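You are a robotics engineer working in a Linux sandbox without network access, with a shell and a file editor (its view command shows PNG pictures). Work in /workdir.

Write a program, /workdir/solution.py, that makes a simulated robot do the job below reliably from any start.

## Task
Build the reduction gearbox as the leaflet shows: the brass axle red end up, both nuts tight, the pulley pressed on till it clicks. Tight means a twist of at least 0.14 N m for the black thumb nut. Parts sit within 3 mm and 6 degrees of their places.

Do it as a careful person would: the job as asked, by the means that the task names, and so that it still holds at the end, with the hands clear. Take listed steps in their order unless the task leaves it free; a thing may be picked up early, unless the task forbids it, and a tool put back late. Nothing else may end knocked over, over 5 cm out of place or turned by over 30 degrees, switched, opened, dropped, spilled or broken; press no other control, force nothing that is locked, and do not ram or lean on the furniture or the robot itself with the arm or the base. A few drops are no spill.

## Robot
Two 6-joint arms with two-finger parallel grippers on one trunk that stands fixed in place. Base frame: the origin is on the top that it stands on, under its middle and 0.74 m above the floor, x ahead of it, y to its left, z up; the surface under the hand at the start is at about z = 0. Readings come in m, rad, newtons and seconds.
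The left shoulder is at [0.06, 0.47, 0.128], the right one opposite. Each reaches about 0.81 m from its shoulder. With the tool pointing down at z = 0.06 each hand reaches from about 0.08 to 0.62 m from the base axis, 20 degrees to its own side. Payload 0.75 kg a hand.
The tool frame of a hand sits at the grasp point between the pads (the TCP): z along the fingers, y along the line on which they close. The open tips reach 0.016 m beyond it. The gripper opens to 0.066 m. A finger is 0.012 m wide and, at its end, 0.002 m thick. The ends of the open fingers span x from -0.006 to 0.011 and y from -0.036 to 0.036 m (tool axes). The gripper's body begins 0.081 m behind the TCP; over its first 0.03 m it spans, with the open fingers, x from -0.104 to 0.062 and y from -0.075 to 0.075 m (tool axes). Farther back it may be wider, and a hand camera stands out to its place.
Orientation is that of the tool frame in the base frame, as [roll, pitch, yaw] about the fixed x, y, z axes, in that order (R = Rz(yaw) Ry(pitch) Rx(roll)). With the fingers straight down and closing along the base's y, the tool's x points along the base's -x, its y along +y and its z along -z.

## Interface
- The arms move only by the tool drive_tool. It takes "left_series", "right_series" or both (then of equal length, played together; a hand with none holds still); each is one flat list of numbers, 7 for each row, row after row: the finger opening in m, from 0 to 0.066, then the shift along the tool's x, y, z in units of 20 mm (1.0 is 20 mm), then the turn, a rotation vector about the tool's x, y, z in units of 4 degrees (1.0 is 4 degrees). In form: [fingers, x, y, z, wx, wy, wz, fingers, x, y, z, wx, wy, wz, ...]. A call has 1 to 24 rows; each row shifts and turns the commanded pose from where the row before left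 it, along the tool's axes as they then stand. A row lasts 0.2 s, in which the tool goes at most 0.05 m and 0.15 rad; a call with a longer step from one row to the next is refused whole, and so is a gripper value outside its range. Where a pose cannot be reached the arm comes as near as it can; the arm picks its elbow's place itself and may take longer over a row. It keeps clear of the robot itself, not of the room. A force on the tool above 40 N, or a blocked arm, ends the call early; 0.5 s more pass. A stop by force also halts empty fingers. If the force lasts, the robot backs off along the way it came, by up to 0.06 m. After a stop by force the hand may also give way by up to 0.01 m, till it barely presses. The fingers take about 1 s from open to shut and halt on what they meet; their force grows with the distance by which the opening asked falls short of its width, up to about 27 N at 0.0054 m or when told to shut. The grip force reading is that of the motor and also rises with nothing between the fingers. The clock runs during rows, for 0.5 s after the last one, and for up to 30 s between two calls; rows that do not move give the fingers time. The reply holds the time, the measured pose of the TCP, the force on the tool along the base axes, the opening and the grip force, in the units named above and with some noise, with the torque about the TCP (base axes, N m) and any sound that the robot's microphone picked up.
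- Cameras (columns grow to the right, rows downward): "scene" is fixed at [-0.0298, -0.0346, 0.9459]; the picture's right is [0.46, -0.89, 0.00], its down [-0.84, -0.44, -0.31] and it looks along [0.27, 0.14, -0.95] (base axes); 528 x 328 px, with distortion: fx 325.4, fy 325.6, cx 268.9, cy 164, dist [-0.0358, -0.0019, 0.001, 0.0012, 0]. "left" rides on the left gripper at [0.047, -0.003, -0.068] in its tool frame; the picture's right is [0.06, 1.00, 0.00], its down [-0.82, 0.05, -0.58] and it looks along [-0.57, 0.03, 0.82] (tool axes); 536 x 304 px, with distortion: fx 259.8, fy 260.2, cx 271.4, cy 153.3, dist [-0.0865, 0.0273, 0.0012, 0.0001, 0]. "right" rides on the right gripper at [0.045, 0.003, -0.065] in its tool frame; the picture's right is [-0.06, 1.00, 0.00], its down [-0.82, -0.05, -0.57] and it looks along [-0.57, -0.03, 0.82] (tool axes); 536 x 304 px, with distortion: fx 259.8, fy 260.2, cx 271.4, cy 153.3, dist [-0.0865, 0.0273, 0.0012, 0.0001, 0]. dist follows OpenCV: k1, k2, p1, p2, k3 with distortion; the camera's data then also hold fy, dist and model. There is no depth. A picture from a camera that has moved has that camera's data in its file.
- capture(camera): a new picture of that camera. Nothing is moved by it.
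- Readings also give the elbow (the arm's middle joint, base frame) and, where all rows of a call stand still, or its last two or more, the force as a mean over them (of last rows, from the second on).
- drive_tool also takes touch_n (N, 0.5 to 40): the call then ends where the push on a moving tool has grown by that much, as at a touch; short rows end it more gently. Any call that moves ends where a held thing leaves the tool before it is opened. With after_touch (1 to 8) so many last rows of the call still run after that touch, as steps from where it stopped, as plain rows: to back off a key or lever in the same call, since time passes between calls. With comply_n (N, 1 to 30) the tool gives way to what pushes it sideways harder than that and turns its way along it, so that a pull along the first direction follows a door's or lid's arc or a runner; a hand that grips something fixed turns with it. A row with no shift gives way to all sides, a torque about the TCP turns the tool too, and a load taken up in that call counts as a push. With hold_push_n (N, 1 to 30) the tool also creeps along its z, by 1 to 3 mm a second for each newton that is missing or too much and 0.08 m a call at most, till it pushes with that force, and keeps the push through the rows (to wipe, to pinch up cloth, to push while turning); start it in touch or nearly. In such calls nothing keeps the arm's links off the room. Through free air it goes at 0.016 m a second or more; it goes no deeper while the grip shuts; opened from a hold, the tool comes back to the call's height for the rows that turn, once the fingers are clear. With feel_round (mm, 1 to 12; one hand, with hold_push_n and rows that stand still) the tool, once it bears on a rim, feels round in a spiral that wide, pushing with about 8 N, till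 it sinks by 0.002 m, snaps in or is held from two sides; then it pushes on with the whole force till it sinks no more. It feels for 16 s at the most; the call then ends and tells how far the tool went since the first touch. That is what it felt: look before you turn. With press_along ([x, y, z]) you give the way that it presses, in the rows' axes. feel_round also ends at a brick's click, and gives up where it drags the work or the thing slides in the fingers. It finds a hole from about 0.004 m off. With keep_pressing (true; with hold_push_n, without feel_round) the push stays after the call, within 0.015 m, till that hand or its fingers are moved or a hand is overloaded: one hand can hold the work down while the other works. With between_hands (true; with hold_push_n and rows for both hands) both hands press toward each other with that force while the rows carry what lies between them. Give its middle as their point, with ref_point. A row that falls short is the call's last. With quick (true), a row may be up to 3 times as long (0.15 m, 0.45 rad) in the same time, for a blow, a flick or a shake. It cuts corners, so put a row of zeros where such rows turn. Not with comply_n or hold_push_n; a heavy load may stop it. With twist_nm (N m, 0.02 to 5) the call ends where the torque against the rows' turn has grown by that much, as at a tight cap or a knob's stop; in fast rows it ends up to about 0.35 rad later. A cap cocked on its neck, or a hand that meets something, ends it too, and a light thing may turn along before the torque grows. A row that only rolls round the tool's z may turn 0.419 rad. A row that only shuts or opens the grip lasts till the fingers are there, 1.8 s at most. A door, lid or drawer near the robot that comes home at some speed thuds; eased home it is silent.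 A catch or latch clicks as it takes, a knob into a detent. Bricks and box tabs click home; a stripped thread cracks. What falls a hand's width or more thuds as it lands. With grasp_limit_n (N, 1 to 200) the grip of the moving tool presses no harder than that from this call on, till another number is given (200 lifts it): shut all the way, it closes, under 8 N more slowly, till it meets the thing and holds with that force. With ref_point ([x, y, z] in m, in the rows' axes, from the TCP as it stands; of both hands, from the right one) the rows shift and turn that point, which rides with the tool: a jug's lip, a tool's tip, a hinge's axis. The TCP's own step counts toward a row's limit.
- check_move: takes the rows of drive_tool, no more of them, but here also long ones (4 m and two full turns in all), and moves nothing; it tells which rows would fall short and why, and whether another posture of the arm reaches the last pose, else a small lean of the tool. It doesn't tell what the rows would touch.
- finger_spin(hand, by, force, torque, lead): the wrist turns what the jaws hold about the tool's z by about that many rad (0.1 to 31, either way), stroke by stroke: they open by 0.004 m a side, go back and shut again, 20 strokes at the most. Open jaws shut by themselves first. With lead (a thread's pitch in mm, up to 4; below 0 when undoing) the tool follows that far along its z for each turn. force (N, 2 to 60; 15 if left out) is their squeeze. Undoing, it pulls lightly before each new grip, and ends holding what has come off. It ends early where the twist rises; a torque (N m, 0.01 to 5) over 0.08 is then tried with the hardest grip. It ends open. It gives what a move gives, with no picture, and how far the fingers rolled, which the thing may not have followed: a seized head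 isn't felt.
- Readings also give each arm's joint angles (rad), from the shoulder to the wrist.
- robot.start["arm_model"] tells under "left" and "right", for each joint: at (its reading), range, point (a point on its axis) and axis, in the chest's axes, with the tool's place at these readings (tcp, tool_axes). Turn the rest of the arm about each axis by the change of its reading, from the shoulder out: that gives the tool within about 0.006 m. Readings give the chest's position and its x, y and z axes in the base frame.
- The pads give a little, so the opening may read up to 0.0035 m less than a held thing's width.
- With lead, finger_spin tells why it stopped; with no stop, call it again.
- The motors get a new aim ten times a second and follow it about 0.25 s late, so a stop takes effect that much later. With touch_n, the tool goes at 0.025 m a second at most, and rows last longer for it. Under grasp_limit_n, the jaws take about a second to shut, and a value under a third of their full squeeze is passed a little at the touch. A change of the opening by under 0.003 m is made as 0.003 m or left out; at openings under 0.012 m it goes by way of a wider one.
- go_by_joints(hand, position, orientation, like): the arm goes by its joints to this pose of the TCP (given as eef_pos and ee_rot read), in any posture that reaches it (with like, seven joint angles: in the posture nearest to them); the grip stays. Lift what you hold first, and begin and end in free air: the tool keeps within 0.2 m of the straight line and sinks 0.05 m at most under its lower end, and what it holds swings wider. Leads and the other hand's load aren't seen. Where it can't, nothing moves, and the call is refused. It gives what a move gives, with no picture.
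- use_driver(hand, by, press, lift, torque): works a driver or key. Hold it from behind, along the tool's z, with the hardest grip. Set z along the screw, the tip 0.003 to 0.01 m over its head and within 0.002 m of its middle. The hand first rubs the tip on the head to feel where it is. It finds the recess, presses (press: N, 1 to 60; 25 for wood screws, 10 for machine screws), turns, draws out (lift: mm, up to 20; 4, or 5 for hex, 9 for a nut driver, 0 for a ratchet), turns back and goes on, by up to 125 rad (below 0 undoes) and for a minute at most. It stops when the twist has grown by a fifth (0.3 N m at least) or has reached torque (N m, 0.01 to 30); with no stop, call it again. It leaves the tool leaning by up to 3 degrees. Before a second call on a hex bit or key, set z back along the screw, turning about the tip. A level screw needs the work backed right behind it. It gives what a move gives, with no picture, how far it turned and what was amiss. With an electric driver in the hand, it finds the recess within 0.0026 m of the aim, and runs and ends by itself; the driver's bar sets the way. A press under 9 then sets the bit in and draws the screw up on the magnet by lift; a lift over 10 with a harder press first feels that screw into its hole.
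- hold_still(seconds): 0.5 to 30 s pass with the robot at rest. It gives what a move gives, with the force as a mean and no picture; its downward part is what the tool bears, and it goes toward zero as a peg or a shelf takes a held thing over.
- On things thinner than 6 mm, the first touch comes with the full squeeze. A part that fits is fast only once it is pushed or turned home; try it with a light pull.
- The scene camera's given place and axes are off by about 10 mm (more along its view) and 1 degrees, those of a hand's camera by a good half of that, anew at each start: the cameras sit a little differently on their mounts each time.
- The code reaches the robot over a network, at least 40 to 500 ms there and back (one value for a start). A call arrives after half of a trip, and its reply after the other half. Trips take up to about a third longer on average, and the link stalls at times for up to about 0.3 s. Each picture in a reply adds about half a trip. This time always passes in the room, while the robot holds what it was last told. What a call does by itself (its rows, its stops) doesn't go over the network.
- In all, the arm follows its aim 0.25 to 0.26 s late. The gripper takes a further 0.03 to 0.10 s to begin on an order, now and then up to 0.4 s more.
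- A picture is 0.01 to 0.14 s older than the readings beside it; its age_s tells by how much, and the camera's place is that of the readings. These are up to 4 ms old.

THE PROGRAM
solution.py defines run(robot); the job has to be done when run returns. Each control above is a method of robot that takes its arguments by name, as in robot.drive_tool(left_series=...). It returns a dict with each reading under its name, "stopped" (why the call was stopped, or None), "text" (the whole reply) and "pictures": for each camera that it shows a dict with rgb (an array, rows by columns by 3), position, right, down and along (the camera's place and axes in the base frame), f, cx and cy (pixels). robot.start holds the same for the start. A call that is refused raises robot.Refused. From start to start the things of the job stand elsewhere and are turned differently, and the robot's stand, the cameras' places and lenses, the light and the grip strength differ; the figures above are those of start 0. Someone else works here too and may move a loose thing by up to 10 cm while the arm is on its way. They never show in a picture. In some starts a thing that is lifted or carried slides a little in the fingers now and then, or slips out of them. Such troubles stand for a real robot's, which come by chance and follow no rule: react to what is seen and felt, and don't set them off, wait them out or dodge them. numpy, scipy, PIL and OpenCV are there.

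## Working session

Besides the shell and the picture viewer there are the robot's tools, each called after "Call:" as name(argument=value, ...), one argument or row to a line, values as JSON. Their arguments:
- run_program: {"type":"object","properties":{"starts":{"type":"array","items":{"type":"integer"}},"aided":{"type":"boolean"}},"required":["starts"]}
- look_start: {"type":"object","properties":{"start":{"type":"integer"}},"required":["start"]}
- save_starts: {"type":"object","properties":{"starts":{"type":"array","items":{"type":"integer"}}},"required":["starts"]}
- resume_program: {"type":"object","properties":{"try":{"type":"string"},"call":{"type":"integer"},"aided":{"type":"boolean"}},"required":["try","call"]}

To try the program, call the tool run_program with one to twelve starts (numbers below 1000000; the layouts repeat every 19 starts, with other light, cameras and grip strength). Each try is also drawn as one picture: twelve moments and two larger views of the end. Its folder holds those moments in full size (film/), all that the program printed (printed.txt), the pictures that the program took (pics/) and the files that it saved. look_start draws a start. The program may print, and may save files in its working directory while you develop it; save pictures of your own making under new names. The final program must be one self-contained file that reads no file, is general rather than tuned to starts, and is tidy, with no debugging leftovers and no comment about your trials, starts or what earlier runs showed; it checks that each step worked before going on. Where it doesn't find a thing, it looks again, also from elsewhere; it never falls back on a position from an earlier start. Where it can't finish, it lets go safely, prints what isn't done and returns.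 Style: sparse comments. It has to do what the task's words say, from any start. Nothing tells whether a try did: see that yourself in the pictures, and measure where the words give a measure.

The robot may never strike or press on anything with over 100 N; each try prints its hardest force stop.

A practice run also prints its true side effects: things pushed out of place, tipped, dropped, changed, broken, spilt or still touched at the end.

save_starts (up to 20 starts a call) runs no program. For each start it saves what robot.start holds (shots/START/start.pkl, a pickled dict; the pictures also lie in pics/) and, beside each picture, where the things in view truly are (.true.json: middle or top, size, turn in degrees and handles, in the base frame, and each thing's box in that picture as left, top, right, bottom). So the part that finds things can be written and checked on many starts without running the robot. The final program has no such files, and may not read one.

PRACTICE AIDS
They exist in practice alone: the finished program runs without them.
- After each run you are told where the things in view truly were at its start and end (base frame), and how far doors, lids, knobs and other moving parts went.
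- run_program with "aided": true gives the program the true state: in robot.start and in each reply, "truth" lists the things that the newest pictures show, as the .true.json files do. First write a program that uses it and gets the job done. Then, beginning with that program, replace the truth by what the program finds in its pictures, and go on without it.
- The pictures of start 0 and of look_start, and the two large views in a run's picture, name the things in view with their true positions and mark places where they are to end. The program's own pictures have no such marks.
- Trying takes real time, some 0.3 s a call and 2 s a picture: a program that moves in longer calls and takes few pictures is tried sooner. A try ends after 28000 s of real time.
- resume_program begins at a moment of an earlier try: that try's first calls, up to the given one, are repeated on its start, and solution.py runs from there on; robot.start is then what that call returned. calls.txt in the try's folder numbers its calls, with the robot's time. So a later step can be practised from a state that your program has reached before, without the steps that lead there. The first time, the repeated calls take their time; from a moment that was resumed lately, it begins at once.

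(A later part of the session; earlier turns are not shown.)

```bash
cd /workdir && wc -l src/*.py dev/*.py && cat build.sh && cat src/a_geo.py src/b_shapes.py
```

```text
    85 src/a_geo.py
   144 src/b_shapes.py
   265 src/c_vision.py
   215 src/d_arm.py
    52 src/e_calib.py
   146 src/f_world.py
   652 src/g_job.py
    25 dev/base0.py
    45 dev/bed0.py
    45 dev/bed1.py
    84 dev/env.py
    26 dev/err.py
    27 dev/fing.py
    62 dev/fing2.py
    32 dev/kin0.py
    69 dev/log.py
    14 dev/mont.py
    27 dev/parts0.py
    12 dev/rd.py
    31 dev/refine.py
    21 dev/sheet.py
    18 dev/stiff.py
    23 dev/t_stair.py
    13 dev/t_survey.py
    13 dev/trk.py
    65 dev/v0.py
    12 dev/vs.py
  2223 total
#!/bin/bash
# build.sh final | build.sh [try call [extra.py]]
cd /workdir
if [ "$1" = final ]; then cat src/*.py | grep -v '# dev$' > solution.py
else cat src/*.py dev/log.py $3 > solution.py; [ -n "$2" ] && echo "RESUME=('$1',$2)" >> solution.py; fi
python -m py_compile solution.py && wc -l solution.py
"""Builds the reduction gearbox of the leaflet. Lengths are in mm, angles in rad."""
import itertools
from functools import cached_property, lru_cache
from math import acos, asin, atan2, cos, hypot, pi, radians, sin
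from typing import NamedTuple

import cv2
import numpy as np
from numpy.linalg import norm
from scipy.spatial.transform import Rotation

UP = np.array([0., 0., 1.])


class Trouble(Exception):
    """A step that did not work."""


# ---------------------------------------------------------------- geometry

def rot(*vector):
    return cv2.Rodrigues(np.array(vector, float))[0]


def rotvec(R):
    return Rotation.from_matrix(R).as_rotvec()


def frame(R=np.eye(3), p=(0, 0, 0)):
    M = np.eye(4)
    M[:3, :3], M[:3, 3] = R, p
    return M


def shift(*p):
    return frame(p=p)


def flat(x, y, yaw=0., z=0.):
    return frame(rot(0, 0, yaw), (x, y, z))


def inv(M):
    return frame(M[:3, :3].T, -M[:3, :3].T @ M[:3, 3])


def apply(M, points):
    return np.asarray(points, float) @ M[:3, :3].T + M[:3, 3]


def twist(x):
    return frame(rot(*x[3:]), x[:3])


def untwist(M):
    return np.r_[M[:3, 3], rotvec(M[:3, :3])]


def skew(p):
    return np.array([[0, -p[2], p[1]], [p[2], 0, -p[0]], [-p[1], p[0], 0]])


def adjoint(M):
    A = np.zeros((6, 6))
    A[:3, :3] = A[3:, 3:] = M[:3, :3]
    A[:3, 3:] = skew(M[:3, 3]) @ M[:3, :3]
    return A


def wrap(angle, period=2 * pi):
    return (angle + period / 2) % period - period / 2


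def heading(M):
    return atan2(M[1, 0] - M[0, 1], M[0, 0] + M[1, 1])


def tool_down(yaw, lean=0.):
    """Fingers down; the hand camera looks toward yaw, and lean swings the tips that way."""
    return rot(0, 0, yaw) @ rot(0, pi - lean, 0)


def grid(*axes):
    return np.stack(np.meshgrid(*axes, indexing='ij'), -1).reshape(-1, len(axes)).astype(float)



# ---------------------------------------------------------------- shapes

def circle(x, r, z):
    n = max(12, int(2.2 * r))
    a = (np.arange(n) + 0.5) * 2 * pi / n
    return np.c_[x + r * np.cos(a), r * np.sin(a), np.full(n, z), -np.sin(a), np.cos(a), np.zeros(n)]


def segment(a, b, step=4.):
    a, b = np.array(a, float), np.array(b, float)
    n = max(2, int(norm(b - a) / step))
    t = (np.arange(n)[:, None] + 0.5) / n
    return np.c_[a + t * (b - a), np.tile((b - a) / norm(b - a), (n, 1))]


def tooth_edges(count, z):
    pitch, edges = 2 * pi / count, []
    for side in (-1, 1):
        tip, root = (rot(0, 0, side * half * pitch) @ [0.6 * (count + out), 0, z]
                     for half, out in ((0.12, 2), (0.34, -2)))
        edges.append(np.r_[(tip + root) / 2, (tip - root) / norm(tip - root)])
    edges.append([0.6 * (count + 2) - 0.15, 0, z, 0, 1, 0])
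    pairs = np.reshape(edges, (-1, 3))
    return np.vstack([(pairs @ rot(0, 0, -k * pitch)).reshape(-1, 6) for k in range(count)])


class Shape:
    """Upright solids along the x axis, with the origin in the middle of the foot.

    rounds and cores: (x, radius, bottom, top), with and without clean edges; blocks: (half length,
    half width, bottom, top); rings: (x, radius, height); teeth: (count, bottom, top); paint:
    (colour, x, radius or half sizes, height).
    """

    def __init__(self, rounds=(), cores=(), blocks=(), rings=(), teeth=None, paint=()):
        self.rounds, self.blocks, self.rings, self.teeth, self.paint = rounds, blocks, rings, teeth, paint
        self.cores = [*cores] + ([(0, 0.6 * teeth[0] - 0.5, *teeth[1:])] if teeth else [])
        self.solids = [*rounds, *self.cores]
        self.height = max(solid[3] for solid in [*self.solids, *blocks])
        self.round = not blocks
        self.radius = max([solid[1] for solid in self.solids] + [block[0] for block in blocks])
        edges = [circle(*ring) for ring in rings] + [circle(x, r, z) for x, r, *ends in rounds for z in ends]
        for length, width, *ends in blocks:
            for side, z in itertools.product((-1, 1), ends):
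                edges += [segment((5 - length, side * width, z), (length - 5, side * width, z), 6),
                          segment((side * length, 5 - width, z), (side * length, width - 5, z))]
        self.fixed = np.vstack(edges + [np.zeros((0, 6))])
        if teeth:
            self.fine = tooth_edges(teeth[0], teeth[2])
            self.blurred = np.vstack([circle(0, 0.6 * teeth[0] + 0.3, z) for z in teeth[1:]])

    def carrying(self, part, x, z):
        """This shape with another one standing on it."""
        def moved(rows, across):
            return [(row[0] + across, row[1], *(height + z for height in row[2:])) for row in rows]

        cores = moved(part.cores, x)
        if part.teeth:
            cores.append((x, 0.6 * part.teeth[0] + 1.5, z + part.teeth[1], z + part.teeth[2]))
        return Shape([*self.rounds, *moved(part.rounds, x)], self.cores + cores, [*self.blocks, *moved(part.blocks, 0)],
                     [*self.rings, *moved(part.rings, x)], paint=self.paint[:1])

    def edges(self, eye):
        """Rows of point and direction, for the edges that can be seen from eye."""
        edges = [self.fixed]
        if self.teeth:
            edges.append(self.fine if norm(eye) < TEETH_RANGE else self.blurred)
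        for x, r, bottom, top in self.rounds:
            bearing = atan2(eye[1], eye[0] - x)
            half = acos(min(1, r / max(hypot(eye[0] - x, eye[1]), 1e-6)))
            if half > 0.5 and top - bottom > 4:
                for a in (bearing - half, bearing + half):
                    foot = x + r * cos(a), r * sin(a)
                    edges.append(segment((*foot, bottom + 1), (*foot, top - 1), 2.5))
        edges = np.vstack(edges)
        return edges[~self.hides(edges[:, :3], eye)]

    def hides(self, points, eye, slack=0.3):
        way = eye - points
        way[abs(way) < 1e-9] = 1e-9
        hidden = np.zeros(len(points), bool)
        for x, r, bottom, top in self.solids:
            out = points[:, :2] - [x, 0]
            a, b = (way[:, :2] ** 2).sum(1), (out * way[:, :2]).sum(1)
            root = np.sqrt(np.maximum(b * b - a * ((out ** 2).sum(1) - (r - slack) ** 2), 0))
            levels = (np.array([[bottom + slack], [top - slack]]) - points[:, 2]) / way[:, 2]
            hidden |= (np.maximum((-b - root) / a, levels.min(0)).clip(0)
                       < np.minimum((root - b) / a, levels.max(0)).clip(None, 1))
        for length, width, bottom, top in self.blocks:
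            low = (np.array([-length, -width, bottom]) + slack - points) / way
            high = (np.array([length, width, top]) - slack - points) / way
            hidden |= np.minimum(low, high).max(1).clip(0) < np.maximum(low, high).min(1).clip(None, 1)
        return hidden

    def distance(self, points):
        x, y, z = points.T
        sides = [(np.hypot(x - at, y) - r, bottom, top) for at, r, bottom, top in self.solids]
        sides += [(np.maximum(abs(x) - length, abs(y) - width), bottom, top)
                  for length, width, bottom, top in self.blocks]
        return np.min([np.maximum(side, np.maximum(bottom - z, z - top)) for side, bottom, top in sides], 0)


TEETH_RANGE = 190.
POCKET, FIRST, MIDDLE, OUTPUT, POSTS = -55., -25., 7.4, 42.2, (-84., 84.)
BUSHES = FIRST, MIDDLE, OUTPUT
SLOTS = -38., 0., 38.
SHAPES = {
    'bed': Shape(blocks=[(97.85, 31.95, 0.5, 21.9)],
                 rounds=[(x, 7.42, 22, 33.7) for x in BUSHES] + [(x, 6.35, 22, 66.5) for x in POSTS]
                 + [(x, 2.73, 66.5, 79.7) for x in POSTS],
                 rings=[(POCKET, 12.2, 22), (OUTPUT, 12, 22)] + [(x, 3.95, 34) for x in BUSHES],
                 paint=[('blue', 0, (98, 32), 19), ('red', OUTPUT, 12, 22)]),
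    'bridge plate': Shape(blocks=[(95.9, 11.9, 0, 6)],
                          rings=[(x, 3.4, 6) for x in BUSHES + POSTS] + [(OUTPUT, 9, 6)],
                          paint=[('pale', 0, (96, 12), 6), ('red', OUTPUT, 9, 6)]),
    'rack': Shape(blocks=[(56, 13, 0, 3.8)], rounds=[(x, 7.9, 3.8, 17.5) for x in SLOTS],
                  rings=[(x, 3, 4.8) for x in (-19, 19)],
                  paint=[('dark', 0, (56, 13), 4), ('red', SLOTS[2], 3.5, 65)]),
    'motor': Shape(rounds=[(0, 11.65, 1, 27.8)], teeth=(14, 28, 36.2), paint=[('brass', 0, 9, 35)]),
    'steel axle': Shape(rounds=[(0, 2.87, 1, 52.85)], rings=[(0, 1.96, 54.1)]),
    'brass axle': Shape(rounds=[(0, 2.87, 1, 64.85)], rings=[(0, 1.96, 66.1)]),
    'long collar': Shape(rounds=[(0, 6.42, 0.3, 17.7)], rings=[(0, 3.15, 17.45)], paint=[('black', 0, 7.5, 9)]),
    'short collar': Shape(rounds=[(0, 6.38, 0.4, 8.65)], rings=[(0, 3.15, 8.4)], paint=[('orange', 0, 7, 5)]),
    'white gear': Shape(teeth=(36, 0, 6), cores=[(0, 8.5, 6, 16)], rings=[(0, 3.17, 16)],
                        paint=[('pale', 0, 21, 6), ('dark', 0, 5, 14)]),
    'yellow gear': Shape(teeth=(40, 0, 6), cores=[(0, 8.5, 6, 16)], rings=[(0, 3.17, 16)],
                         paint=[('yellow', 0, 24, 5)]),
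    'green gear': Shape(teeth=(44, 0, 6), rounds=[(0, 8, 6, 14)], rings=[(0, 3.17, 14)],
                        paint=[('green', 0, 26.5, 5)]),
    'thumb nut': Shape(rounds=[(0, 10.85, 3, 11.9)], rings=[(0, 3, 11.9)], paint=[('black', 0, 11.5, 6)]),
    'pulley': Shape(rounds=[(0, 17, 0.7, 14)], paint=[('red', 0, 17.5, 8)]),
}


class Thing:
    def __init__(self, kind, pose):
        self.kind, self.shape, self.pose = kind, SHAPES[kind], pose
        self.lost = False

    def covers(self, pose):
        """Whether the middle of pose lies within this thing's outline."""
        return self.shape.distance(apply(inv(self.pose) @ pose, np.zeros((1, 3))) * [1, 1, 0] + [0, 0, 3.5])[0] < 3
```

```bash
cd /workdir && cat src/c_vision.py src/d_arm.py
```

```text
# ---------------------------------------------------------------- pictures

SIGHT = 460.
# Corners of a finger in the tool's frame; y counts outward from its pad.
FINGER = np.array([[8.4, 0.25, 19.1], [-1.5, 0, 17.7], [15.6, 19.8, -20], [-15.3, 3.9, -20],
                   [22.5, 36, -50], [-26, 7, -50], [27, 5.5, -47], [-20, 45, -68], [15, 50, -68]])


def finger_corners(gap, side):
    return (FINGER + [0, gap / 2, 0]) * [1, side, 1]


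class Fingers:
    """The fingers' sharp edges, which show where the camera sits on the hand."""
    radius = 1000.

    def __init__(self, gap):
        edges = []
        for side in (-1, 1):
            near, far, outer, inner = finger_corners(gap, side)[:4]
            for a, b, start, end in ((near, outer, .04, .75), (far, inner, .04, .9), (near, far, .15, .85)):
                edges.append(segment(a + (b - a) * start, a + (b - a) * end, 1.2))
        self.fixed = np.vstack(edges)

    def edges(self, eye):
        return self.fixed


class Fit(NamedTuple):
    """A shape found in a picture. The last three tell what the picture alone says, in the camera's frame."""
    pose: np.ndarray
    spread: np.ndarray
    support: float
    seen: float
    relative: np.ndarray
    information: np.ndarray
    pull: np.ndarray


def spread_of(*sigmas):
    """Covariance of a twist, from three spreads in mm and three in degrees."""
    return np.diag(np.r_[sigmas[:3], np.radians(sigmas[3:])] ** 2)


@lru_cache(None)
def paint_kernels(size, yaw, step):
    """Averaging kernels over a patch of paint and over a band round it."""
    n = int((norm(size) + 10) / step)
    points = grid(*[np.arange(-n, n + 1) * step] * 2) @ rot(0, 0, yaw)[:2, :2]
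    out = (abs(points) - size).max(1) if np.ndim(size) else norm(points, axis=1) - size
    return [(mask / mask.sum()).astype(np.float32).reshape(2 * n + 1, -1) for mask in (out < 0, abs(out - 5) < 3)]


class View:
    """A picture of a hand's camera."""

    def __init__(self, picture, arm):
        self.arm, self.gap = arm, arm.gap
        self.q = arm.solve(camera_pose(picture) @ inv(arm.told_mount))
        self.focal = np.array([picture['f'], picture['fy']])
        self.centre = np.array([picture['cx'], picture['cy']])
        self.lens = picture['dist']
        self.rgb = picture['rgb']
        self.size = np.array(self.rgb.shape[1::-1])
        self.prepare()

    def prepare(self):
        """Takes up the arm's present calibration."""
        self.tool = self.arm.pose(self.q)
        self.camera = self.tool @ self.arm.mount
        self.eye = self.camera[:3, 3]
        self.free = np.ones(self.rgb.shape[:2], np.uint8)
        for side in (-1, 1):
            corners = apply(inv(self.arm.mount), finger_corners(self.gap, side))
            outline = np.vstack([segment(a, b, 2)[:, :3] for a, b in itertools.combinations(corners, 2)] + [corners])
            hull = cv2.convexHull(self.project(outline[outline[:, 2] > 3]).round().astype(np.int32))
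            cv2.fillConvexPoly(self.free, hull, 0)
        self.free = cv2.erode(self.free, np.ones((5, 5), np.uint8), borderValue=0)

    @cached_property
    def image(self):
        return cv2.GaussianBlur(self.rgb.astype(np.float32) / 255, (0, 0), 0.6)

    @cached_property
    def slopes(self):
        root = np.sqrt(self.image + 0.05)
        u, v = (cv2.Sobel(root, cv2.CV_32F, *order, scale=0.25) for order in ((1, 0), (0, 1)))
        return np.dstack([(u * u).sum(2), (u * v).sum(2), (v * v).sum(2)])

    @cached_property
    def colours(self):
        """For each colour's name, a map that is about 1 higher on that colour than around it."""
        hue, strength, value = cv2.split(cv2.cvtColor(self.image, cv2.COLOR_RGB2HSV))
        hue = (hue + 60) % 360 - 60

        def tint(low, high, least):
            return (np.minimum(hue - low, high - hue) / 4).clip(0, 1) * ((strength - least) / 0.12).clip(0, 1)

        blue = np.log((self.image[..., 2] + 0.05) / (self.image[..., 1] + 0.05))
        blue = (blue - np.percentile(blue[self.free > 0], 30) - 0.04) / 0.06
        dark, pale = -np.log(value + 0.03), np.log(self.image.min(2).clip(0.35))
        return {'red': tint(-15, 16, 0.3), 'orange': tint(13, 40, 0.3), 'yellow': tint(34, 60, 0.4),
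                'green': tint(110, 152, 0.24), 'brass': np.maximum(tint(30, 80, 0.1), (value - 0.93) / 0.06),
                'blue': blue.clip(0, 1) * (value > 0.2), 'black': 1.3 * dark, 'dark': 2.5 * dark, 'pale': 3 * pale}

    def project(self, points):
        """Pixels of points in the camera's frame."""
        depth = np.maximum(points[..., 2], 1e-3)
        x, y = points[..., 0] / depth, points[..., 1] / depth
        k1, k2, p1, p2, k3 = self.lens
        r2 = np.minimum(x * x + y * y, 2.5)
        gain = 1 + r2 * (k1 + r2 * (k2 + r2 * k3))
        pixels = np.stack([x * gain + 2 * p1 * x * y + p2 * (r2 + 2 * x * x),
                           y * gain + 2 * p2 * x * y + p1 * (r2 + 2 * y * y)], -1)
        return (pixels * self.focal + self.centre).clip(-3000, 3000)

    @staticmethod
    def sample(image, pixels):
        return cv2.remap(image, pixels.astype(np.float32), None, cv2.INTER_LINEAR)

    def shows(self, points, others=()):
        """Which of these points of the room are in plain view."""
        shown = self.sample(self.free, self.project(apply(inv(self.camera), points))[None])[0] > 0
        for thing in others:
            local = inv(thing.pose)
            shown &= ~thing.shape.hides(apply(local, points), apply(local, self.eye), -0.4)
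        return shown

    def outline(self, shape, pose, others):
        """A shape's edges in plain view, and their share of those that face the camera."""
        edges = shape.edges(apply(inv(pose), self.eye))
        if others is None:
            return edges, 1.
        shown = self.shows(apply(pose, edges[:, :3]), others)
        return edges[shown], shown.mean()

    def place_edges(self, edges, relative):
        pixels = self.project(apply(relative, edges[:, :3]))
        along = self.project(apply(relative, edges[:, :3] + 0.1 * edges[:, 3:])) - pixels
        along /= norm(along, axis=1, keepdims=True) + 1e-9
        return pixels, along, along[:, ::-1] * [-1, 1]

    def search(self, shape, pose, reach, step, others=(), turns=(0,), plenty=0.06):
        """The pose within reach, along its own axes, where the shape's edges match the picture's best."""
        offsets = step * grid(*(range(-n, n + 1) for n in np.round(np.divide(reach, step)).astype(int)))
        blur = 0.35 * step * self.focal[0] / max(norm(pose[:3, 3] - self.eye), 60)
        image = cv2.GaussianBlur(self.slopes, (0, 0), blur) * hypot(1, blur)
        shifts = offsets @ pose[:3, :3].T
        best = -1, pose
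        for turned in (pose @ flat(0, 0, turn) for turn in turns):
            edges = self.outline(shape, turned, others)[0]
            if len(edges) < 6:
                continue
            relative = inv(self.camera) @ turned
            u, v = self.place_edges(edges, relative)[2].T
            points = apply(relative, edges[:, :3]) + (shifts @ self.camera[:3, :3])[:, None]
            slopes = self.sample(image, self.project(points))
            across = (slopes * np.c_[u * u, 2 * u * v, v * v]).sum(2).clip(0)
            along = (slopes[..., 0] + slopes[..., 2] - across).clip(0)
            contrast = (np.sqrt(across) - np.sqrt(along)).clip(0)
            scores = (contrast / (contrast + plenty)).mean(1)
            if scores.max() > best[0]:
                best = scores.max(), shift(*shifts[scores.argmax()]) @ turned
        return best[1]

    def nearest_edges(self, edges, relative, reach):
        """For each edge point: the picture's edge near it, the normal, its weight and its bright side."""
        pixels, along, normals = self.place_edges(edges, relative)
        steps = np.arange(-reach - 1, reach + 1.1, 0.5)
        line = pixels[:, None] + steps[:, None] * normals[:, None]
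        profile = sum(self.sample(self.image, line + k * along[:, None]) for k in (-0.8, 0, 0.8)) / 3
        change, steps = profile[:, 2:] - profile[:, :-2], steps[1:-1]
        slope = norm(change, axis=2)
        peaks = (slope[:, 1:-1] >= slope[:, 2:]) & (slope[:, 1:-1] > slope[:, :-2])
        merit = peaks * np.sqrt(slope[:, 1:-1]) * np.exp(-0.5 * (steps[1:-1] / reach) ** 2)
        i, j = np.arange(len(edges)), merit.argmax(1) + 1
        a, b, c = slope[i, j - 1], slope[i, j], slope[i, j + 1]
        offset = (steps[j] + 0.25 * (a - c) / np.minimum(a - 2 * b + c, -1e-9)).clip(-reach, reach)
        weights = ((b / np.sqrt(profile[i, j].mean(1) + 0.05) - 0.016) / 0.06).clip(0, 1) * peaks.any(1)
        return pixels + offset[:, None] * normals, normals, weights, np.sign(change[i, j].sum(1))

    def fit(self, shape, pose, spread, others=(), start=None, reaches=(3, 2, 1.5)):
        """Moves a shape that is expected at pose till its edges lie on the picture's.

        Bright areas may bleed over their edges, and the shape may seem a little wider or slimmer.
        """
        prior = np.diag(np.r_[np.zeros(6), 0.2 ** -2, (0.1 / shape.radius) ** -2])
        prior[:6, :6] = np.linalg.inv(spread)
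        expected, relative = (inv(self.camera) @ M for M in (pose, pose if start is None else start))
        slack = np.zeros(2)
        for reach in reaches:
            edges, seen = self.outline(shape, self.camera @ relative, others)
            if len(edges) < 6:
                return Fit(pose, spread, 0., 0., expected, np.zeros((6, 6)), np.zeros(6))
            found, normals, weights, bright = self.nearest_edges(edges, relative, reach)
            for _ in range(3):
                points = apply(relative, edges[:, :3])
                gain = normals * self.focal / points[:, 2:]
                gain = np.c_[gain, -(gain * points[:, :2]).sum(1) / points[:, 2]] @ relative[:3, :3]
                J = np.c_[gain, np.cross(edges[:, :3], gain), bright, (gain * edges[:, :3])[:, :2].sum(1)]
                miss = ((self.project(points) - found) * normals).sum(1) + J[:, 6:] @ slack
                trust = weights / (1 + (miss / (0.3 * reach)) ** 2) / 0.4 ** 2 * min(1, 60 / len(edges))
                H, g = J.T @ (J * trust[:, None]), J.T @ (trust * miss)
                step = -np.linalg.solve(H + prior, g + prior @ np.r_[untwist(inv(expected) @ relative), slack])
                relative, slack = relative @ twist(step[:6]), slack + step[6:]
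        support = np.mean(np.sqrt(weights) * np.exp(-0.5 * (miss / 0.7) ** 2))
        information = H[:6, :6] - H[:6, 6:] @ np.linalg.solve((H + prior)[6:, 6:], H[6:, :6])
        pull = -np.linalg.solve(information + 0.01 * prior[:6, :6], (g + H @ step)[:6])
        return Fit(self.camera @ relative, np.linalg.inv(information + prior[:6, :6]), support, seen,
                   relative, information, pull)

    def contrast(self, colour, size, ground, step, yaws):
        """For each yaw, a map over ground of how much a patch of that size stands out in that colour."""
        points = apply(inv(self.camera), ground)
        pixels = self.project(points)
        free = self.sample(self.free, pixels) * (points[..., 2] > 20) * ((points ** 2).sum(2) < SIGHT ** 2)
        layer = np.dstack([self.sample(self.colours[colour], pixels) * free, free]).astype(np.float32)
        for yaw in yaws:
            inside, around = (cv2.filter2D(layer, -1, kernel, borderType=cv2.BORDER_CONSTANT)
                              for kernel in paint_kernels(size, yaw, step))
            contrast = inside[..., 0] / (inside[..., 1] + 0.01) - around[..., 0] / (around[..., 1] + 0.01)
            yield np.where((inside[..., 1] > 0.6) & (around[..., 1] > 0.4) & (contrast > 0.1), contrast.clip(0, 1), -9)

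    def proposals(self, shape, floor, centre, reach, most):
        """Poses on a level floor, near centre, where the picture has the shape's colours."""
        step = 2.5 if shape.round else 4.
        axis = np.arange(-reach - shape.radius - 8, reach + shape.radius + 8, step, np.float32)
        ground = grid(axis + centre[0], axis + centre[1], [floor]).reshape(len(axis), len(axis), 3)
        yaws = [0.] if shape.round else np.radians(np.arange(0, 360, 7.5))
        scores = np.zeros((len(yaws), len(axis), len(axis)), np.float32)
        for colour, x, size, z in reversed(shape.paint):
            maps = list(self.contrast(colour, size, ground + z * UP, step, yaws[:24 if np.ndim(size) else 1]))
            if x:
                maps = [cv2.dilate(maps[0], np.ones((3, 3), np.uint8))]
            for score, yaw, contrast in zip(scores, yaws, itertools.cycle(maps)):
                score += np.roll(contrast, (-round(x * cos(yaw) / step), -round(x * sin(yaw) / step)), (0, 1))
            if scores.max() < 0:
                return []
        best, found = scores.max(0) / len(shape.paint), []
        while len(found) < most and best.max() > 0.25:
            i, j = np.unravel_index(best.argmax(), best.shape)
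            found.append((best[i, j], flat(*ground[i, j, :2], yaws[scores[:, i, j].argmax()], floor)))
            best[np.hypot.outer(axis - axis[i], axis - axis[j]) < shape.radius + 6] = 0
        return found

    def match(self, shape, pose, reach, spread, others=()):
        """Searches near pose, within reach along its axes, and then fits."""
        turns = np.radians([-3, 0, 3]) * min(1, max(reach) / 5) if not shape.round else [0]
        if shape.teeth and norm(pose[:3, 3] - self.eye) < TEETH_RANGE:
            turns = np.arange(5) / 5 * 2 * pi / shape.teeth[0]
        step = max(0.5, max(reach) / 7, np.prod(np.add(reach, 0.25)) ** (1 / 3) / 6)
        start = self.search(shape, pose, reach, step, others, turns)
        if shape.round:
            pose = frame(start[:3, :3], pose[:3, 3])
        return self.fit(shape, pose, spread, others, start)

    def fit_mount(self):
        """Finds where the camera truly sits, from the fingers in the picture."""
        fingers, start = Fingers(self.gap), self.tool
        for reach, step in (((20, 16, 24), 2), ((3, 3, 5), 0.5)):
            start = self.search(fingers, start, reach, step, None, plenty=0.5)
        fit = self.fit(fingers, self.tool, spread_of(8, 8, 10, 0.5, 0.5, 0.5), None, start)
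        return inv(fit.relative), fit

# ---------------------------------------------------------------- arms

JOINTS = [0, 1, 3, 4, 5, 6]
OPEN = 66.


class Arm:
    """One arm. Joint values q are the motors' readings; pose(q) is where the tool truly is."""

    def __init__(self, robot, side):
        self.robot, self.side = robot, side
        start = robot.start
        model = start['arm_model'][side]
        points = np.array(model['point']) * 1000
        self.shoulder = points[1] + np.array(start['chest position']) * 1000
        upper = points[3] - points[1]
        self.upper, self.fore = norm(upper), norm(points[5] - points[3])
        self.hand = norm(np.array(model['tcp']) * 1000 - points[5])
        self.bend = asin(np.cross(model['axis'][1], UP) @ upper / self.upper) - model['at'][1]
        self.mirror = np.sign(model['axis'][0][2])
        self.signs = np.array([self.mirror, 1, 1, self.mirror, 1, self.mirror])
        self.low, self.high = np.array(model['range'])[JOINTS].T
        self.errors, self.offset = np.zeros(len(ERROR_PRIOR)), np.eye(4)
        self.band, self.sag = np.ones(6), np.zeros(6)
        self.grip, self.heard = OPEN, ''
        self.read(start)
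        self.aim = self.q.copy()
        self.told_mount = inv(self.chain(self.q)[0]) @ camera_pose(start['pictures'][side])
        self.mount = self.told_mount

    def chain(self, q):
        """The tool's frame, and each joint's axis and a point on it."""
        R1 = rot(0, 0, q[0])
        elbow = self.shoulder + R1 @ [sin(q[1] + self.bend), 0, cos(q[1] + self.bend)] * self.upper
        R3 = R1 @ rot(0, q[1] + q[2] - pi / 2, 0)
        wrist = elbow + R3[:, 0] * self.fore
        R4 = R3 @ rot(q[3], 0, 0)
        R = R4 @ rot(0, q[4] + pi / 2, 0) @ rot(0, 0, q[5])
        axes = np.array([UP, R1[:, 1], R1[:, 1], R3[:, 0], R4[:, 1], R[:, 2]])
        points = np.array([self.shoulder, self.shoulder, elbow, wrist, wrist, wrist])
        return frame(R, wrist + R[:, 2] * self.hand), axes, points

    def solve(self, T):
        d = T[:3, 3] - T[:3, 2] * self.hand - self.shoulder
        span = min(norm(d), self.upper + self.fore - 0.01)
        inner = acos((self.upper ** 2 + span ** 2 - self.fore ** 2) / (2 * self.upper * span))
        outer = acos((span ** 2 - self.upper ** 2 - self.fore ** 2) / (2 * self.upper * self.fore))
        q = [atan2(d[1], d[0]), atan2(hypot(d[0], d[1]), d[2]) - inner - self.bend, outer + self.bend]
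        W = (rot(0, 0, q[0]) @ rot(0, q[1] + q[2] - pi / 2, 0)).T @ T[:3, :3] @ rot(0, -pi / 2, 0)
        return np.array(q + [atan2(W[1, 0], -W[2, 0]), acos(np.clip(W[0, 0], -1, 1)), atan2(W[0, 1], W[0, 2])])

    def jacobian(self, q, point=None):
        T, axes, points = self.chain(q)
        point = T[:3, 3] if point is None else point
        return np.vstack([np.cross(axes, point - points).T, axes.T])

    def load(self, q):
        """The lever, in dm, of the hand's weight about each joint."""
        T, axes, points = self.chain(q)
        return (np.cross(apply(T, HAND_MASS) - points, -UP) * axes).sum(1) / 100

    def error_terms(self, q):
        """How zero offsets, give under the arm's weight and play turn each joint."""
        load = self.load(q)
        return np.hstack([np.eye(6), np.diag(load - [0, 4.5, 2.8, 0, 0, 0])[:, 1:5],
                          np.diag(np.tanh(load * 15))[:, 3:5]])

    def wobble(self, q):
        """Covariance of the hand's twist in the room that no calibration explains."""
        J, A = self.jacobian(q, np.zeros(3)), adjoint(self.chain(q)[0])
        return J @ np.diag(JOINT_WOBBLE ** 2) @ J.T + A @ spread_of(.25, .25, .25, .05, .05, .05) @ A.T

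    def links(self, q):
        return q + self.error_terms(q) @ self.errors

    def pose(self, q=None):
        return self.chain(self.links(self.q if q is None else q))[0] @ self.offset

    def joints(self, T):
        q = self.solve(T @ inv(self.offset))
        return q - self.error_terms(q - self.errors[:6]) @ self.errors

    def read(self, reply):
        side = self.side
        self.reply = reply
        q = np.array(reply[side + '_joint angles'])[JOINTS] * self.signs
        J, miss = self.jacobian(q)[:3], np.array(reply[side + '_eef_pos']) * 1000 - self.chain(q)[0][:3, 3]
        self.q = q + J.T @ np.linalg.solve(J @ J.T + np.eye(3) * 150 ** 2, miss)
        self.gap = reply[side + '_finger_gap'] * 1000
        self.heard += reply.get('heard', '')
        self.force = np.array(reply.get(side + '_mean force', reply[side + '_wrist_force']))

    def send(self, aims, **options):
        """Plays a list of joint aims, one row each."""
        for first in range(0, len(aims), 24):
            series, last = [], self.chain(self.aim)[0]
            for aim in aims[first:first + 24]:
                T = self.chain(aim)[0]
                step = untwist(inv(last) @ T)
                series += [self.grip / 1000, *(step[:3] / 20), *(step[3:] / radians(4))]
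                last, self.aim = T, aim
            self.read(self.robot.drive_tool(**{self.side + '_series': [float(v) for v in series]}, **options))
            if self.reply['stopped']:
                self.aim = self.q.copy()
                if 'left the tool' in self.reply['stopped']:
                    raise Trouble('the part slipped out of the fingers')
                return False
        return True

    def lead(self, q, way):
        """The aim that brings the joints to q against their sag and friction, when they come that way."""
        load = abs(self.load(q))
        sag = SAG + SAG_BY_LOAD * load + self.sag
        return q - sag + way * self.band * (FRICTION + FRICTION_BY_LOAD * load)

    def track(self, path, learn=True):
        """Follows a joint path. Each aim leads its joint by the friction, and at the end lets off."""
        last, aims, way = self.q, [], np.zeros(6)
        for q in path:
            moves = abs(q - last) > 0.001
            way, last = np.where(moves, np.sign(q - last), way), np.where(moves, q, last)
            aims.append(self.lead(q, way))
        waits = 2 if len(path) > 1 and abs(path[-1] - path[-2]).max() > 0.02 else 1
        done = self.send(self.spaced(aims + aims[-1:] * waits + [self.lead(path[-1], 0)]))
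        if done and learn:
            miss = np.clip(self.q - path[-1], -0.008, 0.008) * abs(way)
            self.sag += 0.5 * miss
            self.band = np.clip(self.band - 0.15 * miss * way / (FRICTION + 3 * FRICTION_BY_LOAD), 0.4, 2)
        return done

    def press(self, T, point, force, wiggle=(), **options):
        """Bears straight down at a point of the tool, while the wrist leads it through (x, y, turn) offsets.

        An aim that merely lay lower would make the soft arm slide outward.
        """
        q = self.joints(T)
        J = self.jacobian(q, apply(T, point))
        give = -J[2] * force / STIFFNESS
        way = np.sign(give) * [0, 1, 1, 0, 0, 0]
        aims, last = [self.lead(q, way) + give] * 2, np.zeros(3)
        for offset in wiggle:
            turn = np.linalg.solve(J[[0, 1, 5], 3:], offset)
            way[3:], last = np.sign(turn - last), turn
            aims.append(self.lead(q + np.r_[0, 0, 0, turn], way) + give)
        way[3:] = 0
        return self.send(self.spaced(aims + [self.lead(q, way) + give] * 2), **options)

    def spaced(self, aims):
        out, last = [], self.aim
        for aim in aims:
            step = untwist(inv(self.chain(last)[0]) @ self.chain(aim)[0])
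            n = int(max(norm(step[:3]) / 42, norm(step[3:]) / 0.135, abs(aim - last).max() / 0.2)) + 1
            out += [last + (aim - last) * (i + 1) / n for i in range(n)]
            last = aim
        return out

    def line(self, T, step, start=None):
        """Joint path on which the tool goes straight and turns evenly."""
        q0, q1 = self.q if start is None else start, self.joints(T)
        A, B = self.chain(q0)[0], self.chain(q1)[0]
        spin = q1[5] - q0[5]
        n = int(max(norm(B[:3, 3] - A[:3, 3]) / step, abs(q1 - q0).max() / 0.13)) + 1
        path = []
        for t in np.arange(1, n + 1) / n:
            z = A[:3, 2] * (1 - t) + B[:3, 2] * t
            z /= norm(z)
            y = np.cross(z, [1, 0, 0])
            y /= norm(y)
            q = self.solve(frame(np.c_[np.cross(y, z), y, z], A[:3, 3] * (1 - t) + B[:3, 3] * t))
            path.append(np.r_[q[:5], q0[5] + spin * t])
        return path

    def go(self, T, step=30., learn=True):
        return self.track(self.line(T, step), learn)

    def look(self):
        return View(self.robot.capture(camera=self.side)['pictures'][self.side], self)

    def polar(self, radius, inward, lean, height):
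        yaw = -radians(inward) * np.sign(self.shoulder[1])
        return frame(tool_down(yaw, radians(lean)), (*self.shoulder[:2] + [radius * cos(yaw), radius * sin(yaw)], height))

    def fingers(self, gap, **options):
        self.grip = gap
        self.send([self.aim], **options)

    def roll(self, angle, pace=0.4, **options):
        """Turns the last joint alone, by pace in each row."""
        n = int(abs(angle) / pace) + 1
        return self.send([self.aim + np.eye(6)[5] * angle * (i + 1) / n for i in range(n)], **options)

    def sync(self):
        """Gives the arm an absolute aim at the place where it stands."""
        self.aim = self.q.copy()
        T = self.chain(self.aim)[0]
        self.read(self.robot.go_by_joints(
            hand=self.side, position=(T[:3, 3] / 1000).tolist(),
            orientation=Rotation.from_matrix(T[:3, :3]).as_euler('xyz').tolist(),
            like=np.insert(self.aim * self.signs, 2, 0).tolist()))


FRICTION, FRICTION_BY_LOAD = np.array([[4, 2, 3.5, 2.5, 3, 4], [0, 2.6, 2, 0, 0, 0]]) / 1000
SAG, SAG_BY_LOAD = np.array([[0, -4, 0, 0, -1, 0], [0, 5, 3.5, 0, 0, 0]]) / 1000
STIFFNESS = np.array([160, 320, 320, 70, 70, 70]) * 1000.
JOINT_WOBBLE = np.radians([0.07, 0.07, 0.07, 0.2, 0.15, 0.15])
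OFFSET_PRIOR = spread_of(0.6, 0.6, 1.5, 0.25, 0.25, 0.25)
HAND_MASS = np.array([-10., 0., -110.])
ERROR_PRIOR = np.radians([0.7, 0.7, 0.7, 2.5, 2.5, 3., .1, .1, .5, .5, .2, .2])


def camera_pose(picture):
    U, _, V = np.linalg.svd(np.array([picture['right'], picture['down'], picture['along']]).T)
    return frame(U @ V, np.array(picture['position']) * 1000)
```

```bash
cd /workdir && cat src/e_calib.py src/f_world.py
```

```text
# ---------------------------------------------------------------- calibration

def calibrate(sightings, rounds=6):
    """Least squares for the arms' errors and the things' places, from (view, thing, fit) triples."""
    views, things = (list(dict.fromkeys(s[k] for s in sightings)) for k in (0, 1))
    arms = list(dict.fromkeys(view.arm for view in views))
    index, total, n = {}, 0, len(ERROR_PRIOR)
    for items, size in ((arms, n + 6), (views, 6), (things, 3)):
        for item in items:
            index[item], total = np.arange(total, total + size), total + size
    wobbles = {view: np.zeros(6) for view in views}
    floor = spread_of(0.2, 0.2, 0.4, 0.5, 0.5, 0.1)
    for turn in range(rounds):
        H, g = np.eye(total) * 1e-6, np.zeros(total)

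        def add(columns, J, weight, miss):
            H[np.ix_(columns, columns)] += J.T @ weight @ J
            g[columns] += J.T @ weight @ miss

        for arm in arms:
            add(index[arm][:n], np.eye(n), np.diag(ERROR_PRIOR ** -2), arm.errors)
            add(index[arm][n:], np.eye(6), np.linalg.inv(OFFSET_PRIOR), untwist(arm.offset))
        for view in views:
            weight, miss = np.linalg.inv(view.arm.wobble(view.q)), wobbles[view]
            add(index[view], np.eye(6), weight / (1 + miss @ weight @ miss / 30), miss)
        for view, thing, fit in sightings:
            arm = view.arm
            tool = arm.pose(view.q)
            camera = twist(wobbles[view]) @ tool @ arm.mount
            pose, weight = thing.pose, np.linalg.solve(np.eye(6) + fit.information @ floor, fit.information)
            if thing.shape.round:
                pose = frame(rot(0, 0, heading(camera @ fit.relative)), pose[:3, 3])
                weight = weight - np.outer(weight[5], weight[5]) / (weight[5, 5] + 1e-6)
            miss = untwist(inv(camera @ fit.relative) @ pose) - fit.pull
            by_camera = np.hstack([arm.jacobian(arm.links(view.q), np.zeros(3)) @ arm.error_terms(view.q),
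                                   adjoint(tool), np.eye(6)])
            by_thing = adjoint(inv(pose) @ thing.pose)[:, [0, 1, 5]]
            tolerance = 20 * 10 ** max(0, 3 - turn)
            add(np.r_[index[arm], index[view], index[thing]], np.hstack([-adjoint(inv(pose)) @ by_camera, by_thing]),
                weight / (1 + miss @ weight @ miss / tolerance), miss)
        step = -np.linalg.solve(H, g)
        for arm in arms:
            arm.errors = arm.errors + step[index[arm][:n]]
            arm.offset = arm.offset @ twist(step[index[arm][n:]])
        for view in views:
            wobbles[view] += step[index[view]]
        for thing in things:
            x, y, yaw = step[index[thing]]
            thing.pose = thing.pose @ flat(x, y, 0 if thing.shape.round else yaw)
    return wobbles


# ---------------------------------------------------------------- the table

# Survey poses round a shoulder: radius, degrees toward the other arm, degrees of lean.
SURVEY = [(150, -10, -18), (150, 35, -18), (150, 80, -18), (300, 85, -10), (300, 57, -10), (300, 28, -10),
          (300, 0, -10), (420, 15, 0), (450, 35, 0), (500, 52, 5), (470, 68, 0)]
LOOSE = {'motor': 1, 'long collar': 1, 'short collar': 1, 'white gear': 1, 'yellow gear': 1, 'green gear': 1,
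         'thumb nut': 2, 'pulley': 1}
REST_HEIGHT = 12.
ON_TABLE = spread_of(4, 4, 0.1, 0.1, 0.1, 4)


def own_axes(spread, pose, axes=np.eye(4)):
    """A twist's covariance, given along axes, in the frame of pose."""
    A = adjoint(inv(pose) @ axes)
    return A @ spread @ A.T


def level(pose, floor):
    return flat(*pose[:2, 3], heading(pose), floor)


def apart(a, b):
    return norm(a[:2, 3] - b[:2, 3])


def sight(view, shape, floor=0., doubt=1., others=(), most=3):
    """Likely places of a shape in a picture, the best first, as (merit, fit).

    doubt tells how many times worse than a calibrated one the camera's pose is known.
    """
    found = []
    for colour, pose in view.proposals(shape, floor, view.eye + 200 * view.camera[:3, 2], 300, most):
        if view.outline(shape, pose, others)[1] < (0.7 if shape.round else 0.35):
            continue
        spread = ON_TABLE + own_axes(spread_of(1.5, 1.5, 1.5, 0.3, 0.3, 0.3), pose, view.camera) * doubt ** 2
        fit = view.match(shape, pose, (5, 5, 0), spread, others)
        if not shape.round:
            fit = view.fit(shape, pose, spread, others, fit.pose, (8, 6, 4, 3, 2, 1.5) if doubt > 2 else (3, 2, 1.5))
        if fit.seen > (0.8 if shape.round else 0.4):
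            found.append((fit.support * min(1., 0.5 + 0.7 * colour), fit))
    return sorted(found, key=lambda pair: -pair[0])


def gather(views, kind, floor, doubt, least, taken=()):
    """Groups the sightings of a kind by place. Gives (thing, sightings), the best attested first."""
    groups, tolerance = [], 10 * doubt
    found = [(merit, view, fit) for view in views for merit, fit in sight(view, SHAPES[kind], floor, doubt)]
    for merit, view, fit in sorted(found, key=lambda item: -item[0]):
        pose = level(fit.pose, floor)
        if merit < least or any(thing.covers(pose) for thing in taken):
            continue
        for group in groups:
            thing = group[1]
            if apart(thing.pose, pose) < tolerance and (thing.shape.round or abs(heading(inv(pose) @ thing.pose)) < 0.3):
                break
        else:
            group = [0., Thing(kind, pose), []]
            groups.append(group)
        group[0] += (merit - least + 0.05) * fit.seen
        group[2].append((view, group[1], fit))
    return [group[1:] for group in sorted(groups, key=lambda group: -group[0])]


# ---------------------------------------------------------------- planning

def hand_points(gap):
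    """Points on the fingers, and on the gripper's body with its camera."""
    levels = np.arange(TIP, -70, -6.)
    back, front, thick = (np.interp(-levels, [-TIP, 20, 45, 70], values)
                          for values in ([-4, -15, -24, -30], [10, 16, 27, 30], [2, 20, 33, 40]))
    fingers = np.vstack([np.c_[back + (front - back) * u, side * (gap / 2 + thick * v), levels] for side in (-1, 1)
                         for u, v in ((0, 0), (1, 0), (0, .5), (1, .5), (0, 1), (.5, 1), (1, 1))])
    wide = 42 + gap / 2
    body = np.vstack([grid(np.linspace(-90, 62, 11), [-25, 0, 25], [-81, -111, -150]),
                      grid([-30, 0, 30], np.linspace(-wide, wide, 9), [-81, -111]),
                      grid([64], [-21, 0, 21], [-56]), grid([80], [-21, 21], [-75])])
    return fingers, body


TIP = 18.
TRUNK = Shape(cores=[(0, 52, 0, 110), (0, 18, 0, 900)])
ARM_FOOT = Shape(cores=[(0, 95, 0, 20), (0, 55, 0, 170)])
REST = Shape(blocks=[(62, 13, 0, REST_HEIGHT)])


class Room:
    """What is known of the things round the robot."""

    def __init__(self, arms):
        self.things = []
        self.fixtures = [(TRUNK, np.eye(4))] + [(ARM_FOOT, flat(*arm.shoulder[:2])) for arm in arms]
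        self.leaflet = None

    def all(self, kind):
        return [thing for thing in self.things if thing.kind == kind]

    def near(self, pose, *but, within=160.):
        return [thing for thing in self.things
                if thing not in but and apart(thing.pose, pose) < within + thing.shape.radius]

    def clearance(self, points, but=(), fixtures_only=False):
        centre = points.mean(0)
        spread = norm(points - centre, axis=1).max() + 40
        solids = self.fixtures + [(thing.shape, thing.pose) for thing in self.things
                                  if thing not in but and not fixtures_only]
        return min([40.] + [shape.distance(apply(inv(pose), points)).min() for shape, pose in solids
                            if norm(pose[:2, 3] - centre[:2]) < spread + shape.radius
                            and points[:, 2].min() < pose[2, 3] + shape.height + 40])

    def strain(self, arm, T):
        """How awkward a pose is for the arm's joints; infinite where it is out of reach."""
        q = arm.joints(T)
        if q[2] < 0.5 or q[2] > 2.7 or abs(q[3]) > 1.2 or q[4] < 0.4 or (np.minimum(q - arm.low, arm.high - q) < 0.1).any():
            return np.inf
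        return (max(0, 1.15 - q[2]) / 0.35) ** 2 + 0.4 * q[3] ** 2 + 0.03 * q[5] ** 2 + max(0, q[4] - 1.9) * 5

    def risk(self, arm, T, gap, but=()):
        """How near the hand comes to things; infinite where it would touch."""
        fingers, body = (apply(T, points) for points in hand_points(gap))
        _, _, joints = arm.chain(arm.joints(T))
        forearm = np.linspace(joints[2], joints[3], 12)
        margins = np.array([self.clearance(fingers, but) - 1, self.clearance(body, but) - 4,
                            self.clearance(forearm, but, True) - 36])
        if margins.min() < 0:
            return np.inf
        cost = 3 * max(0, 1 - margins[0] / 8) ** 2 + 3 * max(0, 1 - margins[1] / 25) ** 2
        if self.leaflet is not None:
            points = np.vstack([fingers, body])
            beyond = (points[:, 0] - self.leaflet - 0.45 * points[:, 2])[points[:, 2] < 280].max(initial=-99)
            cost += (max(0, beyond + 10) / 15) ** 2
        return cost

    def best_pose(self, arm, poses, gap, but=(), rises=(0.,)):
        """The cheapest of (cost, pose) pairs that the arm reaches freely, also when raised by rises."""
        rated = [(cost + max(self.strain(arm, shift(0, 0, rise) @ T) for rise in (rises[0], rises[-1])), T)
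                 for cost, T in poses]
        best = np.inf, None
        for cost, T in sorted(rated, key=lambda pair: pair[0]):
            if cost >= best[0]:
                break
            cost += max(self.risk(arm, shift(0, 0, rise) @ T, gap, but) for rise in rises)
            if cost < best[0]:
                best = cost, T
        return best
```

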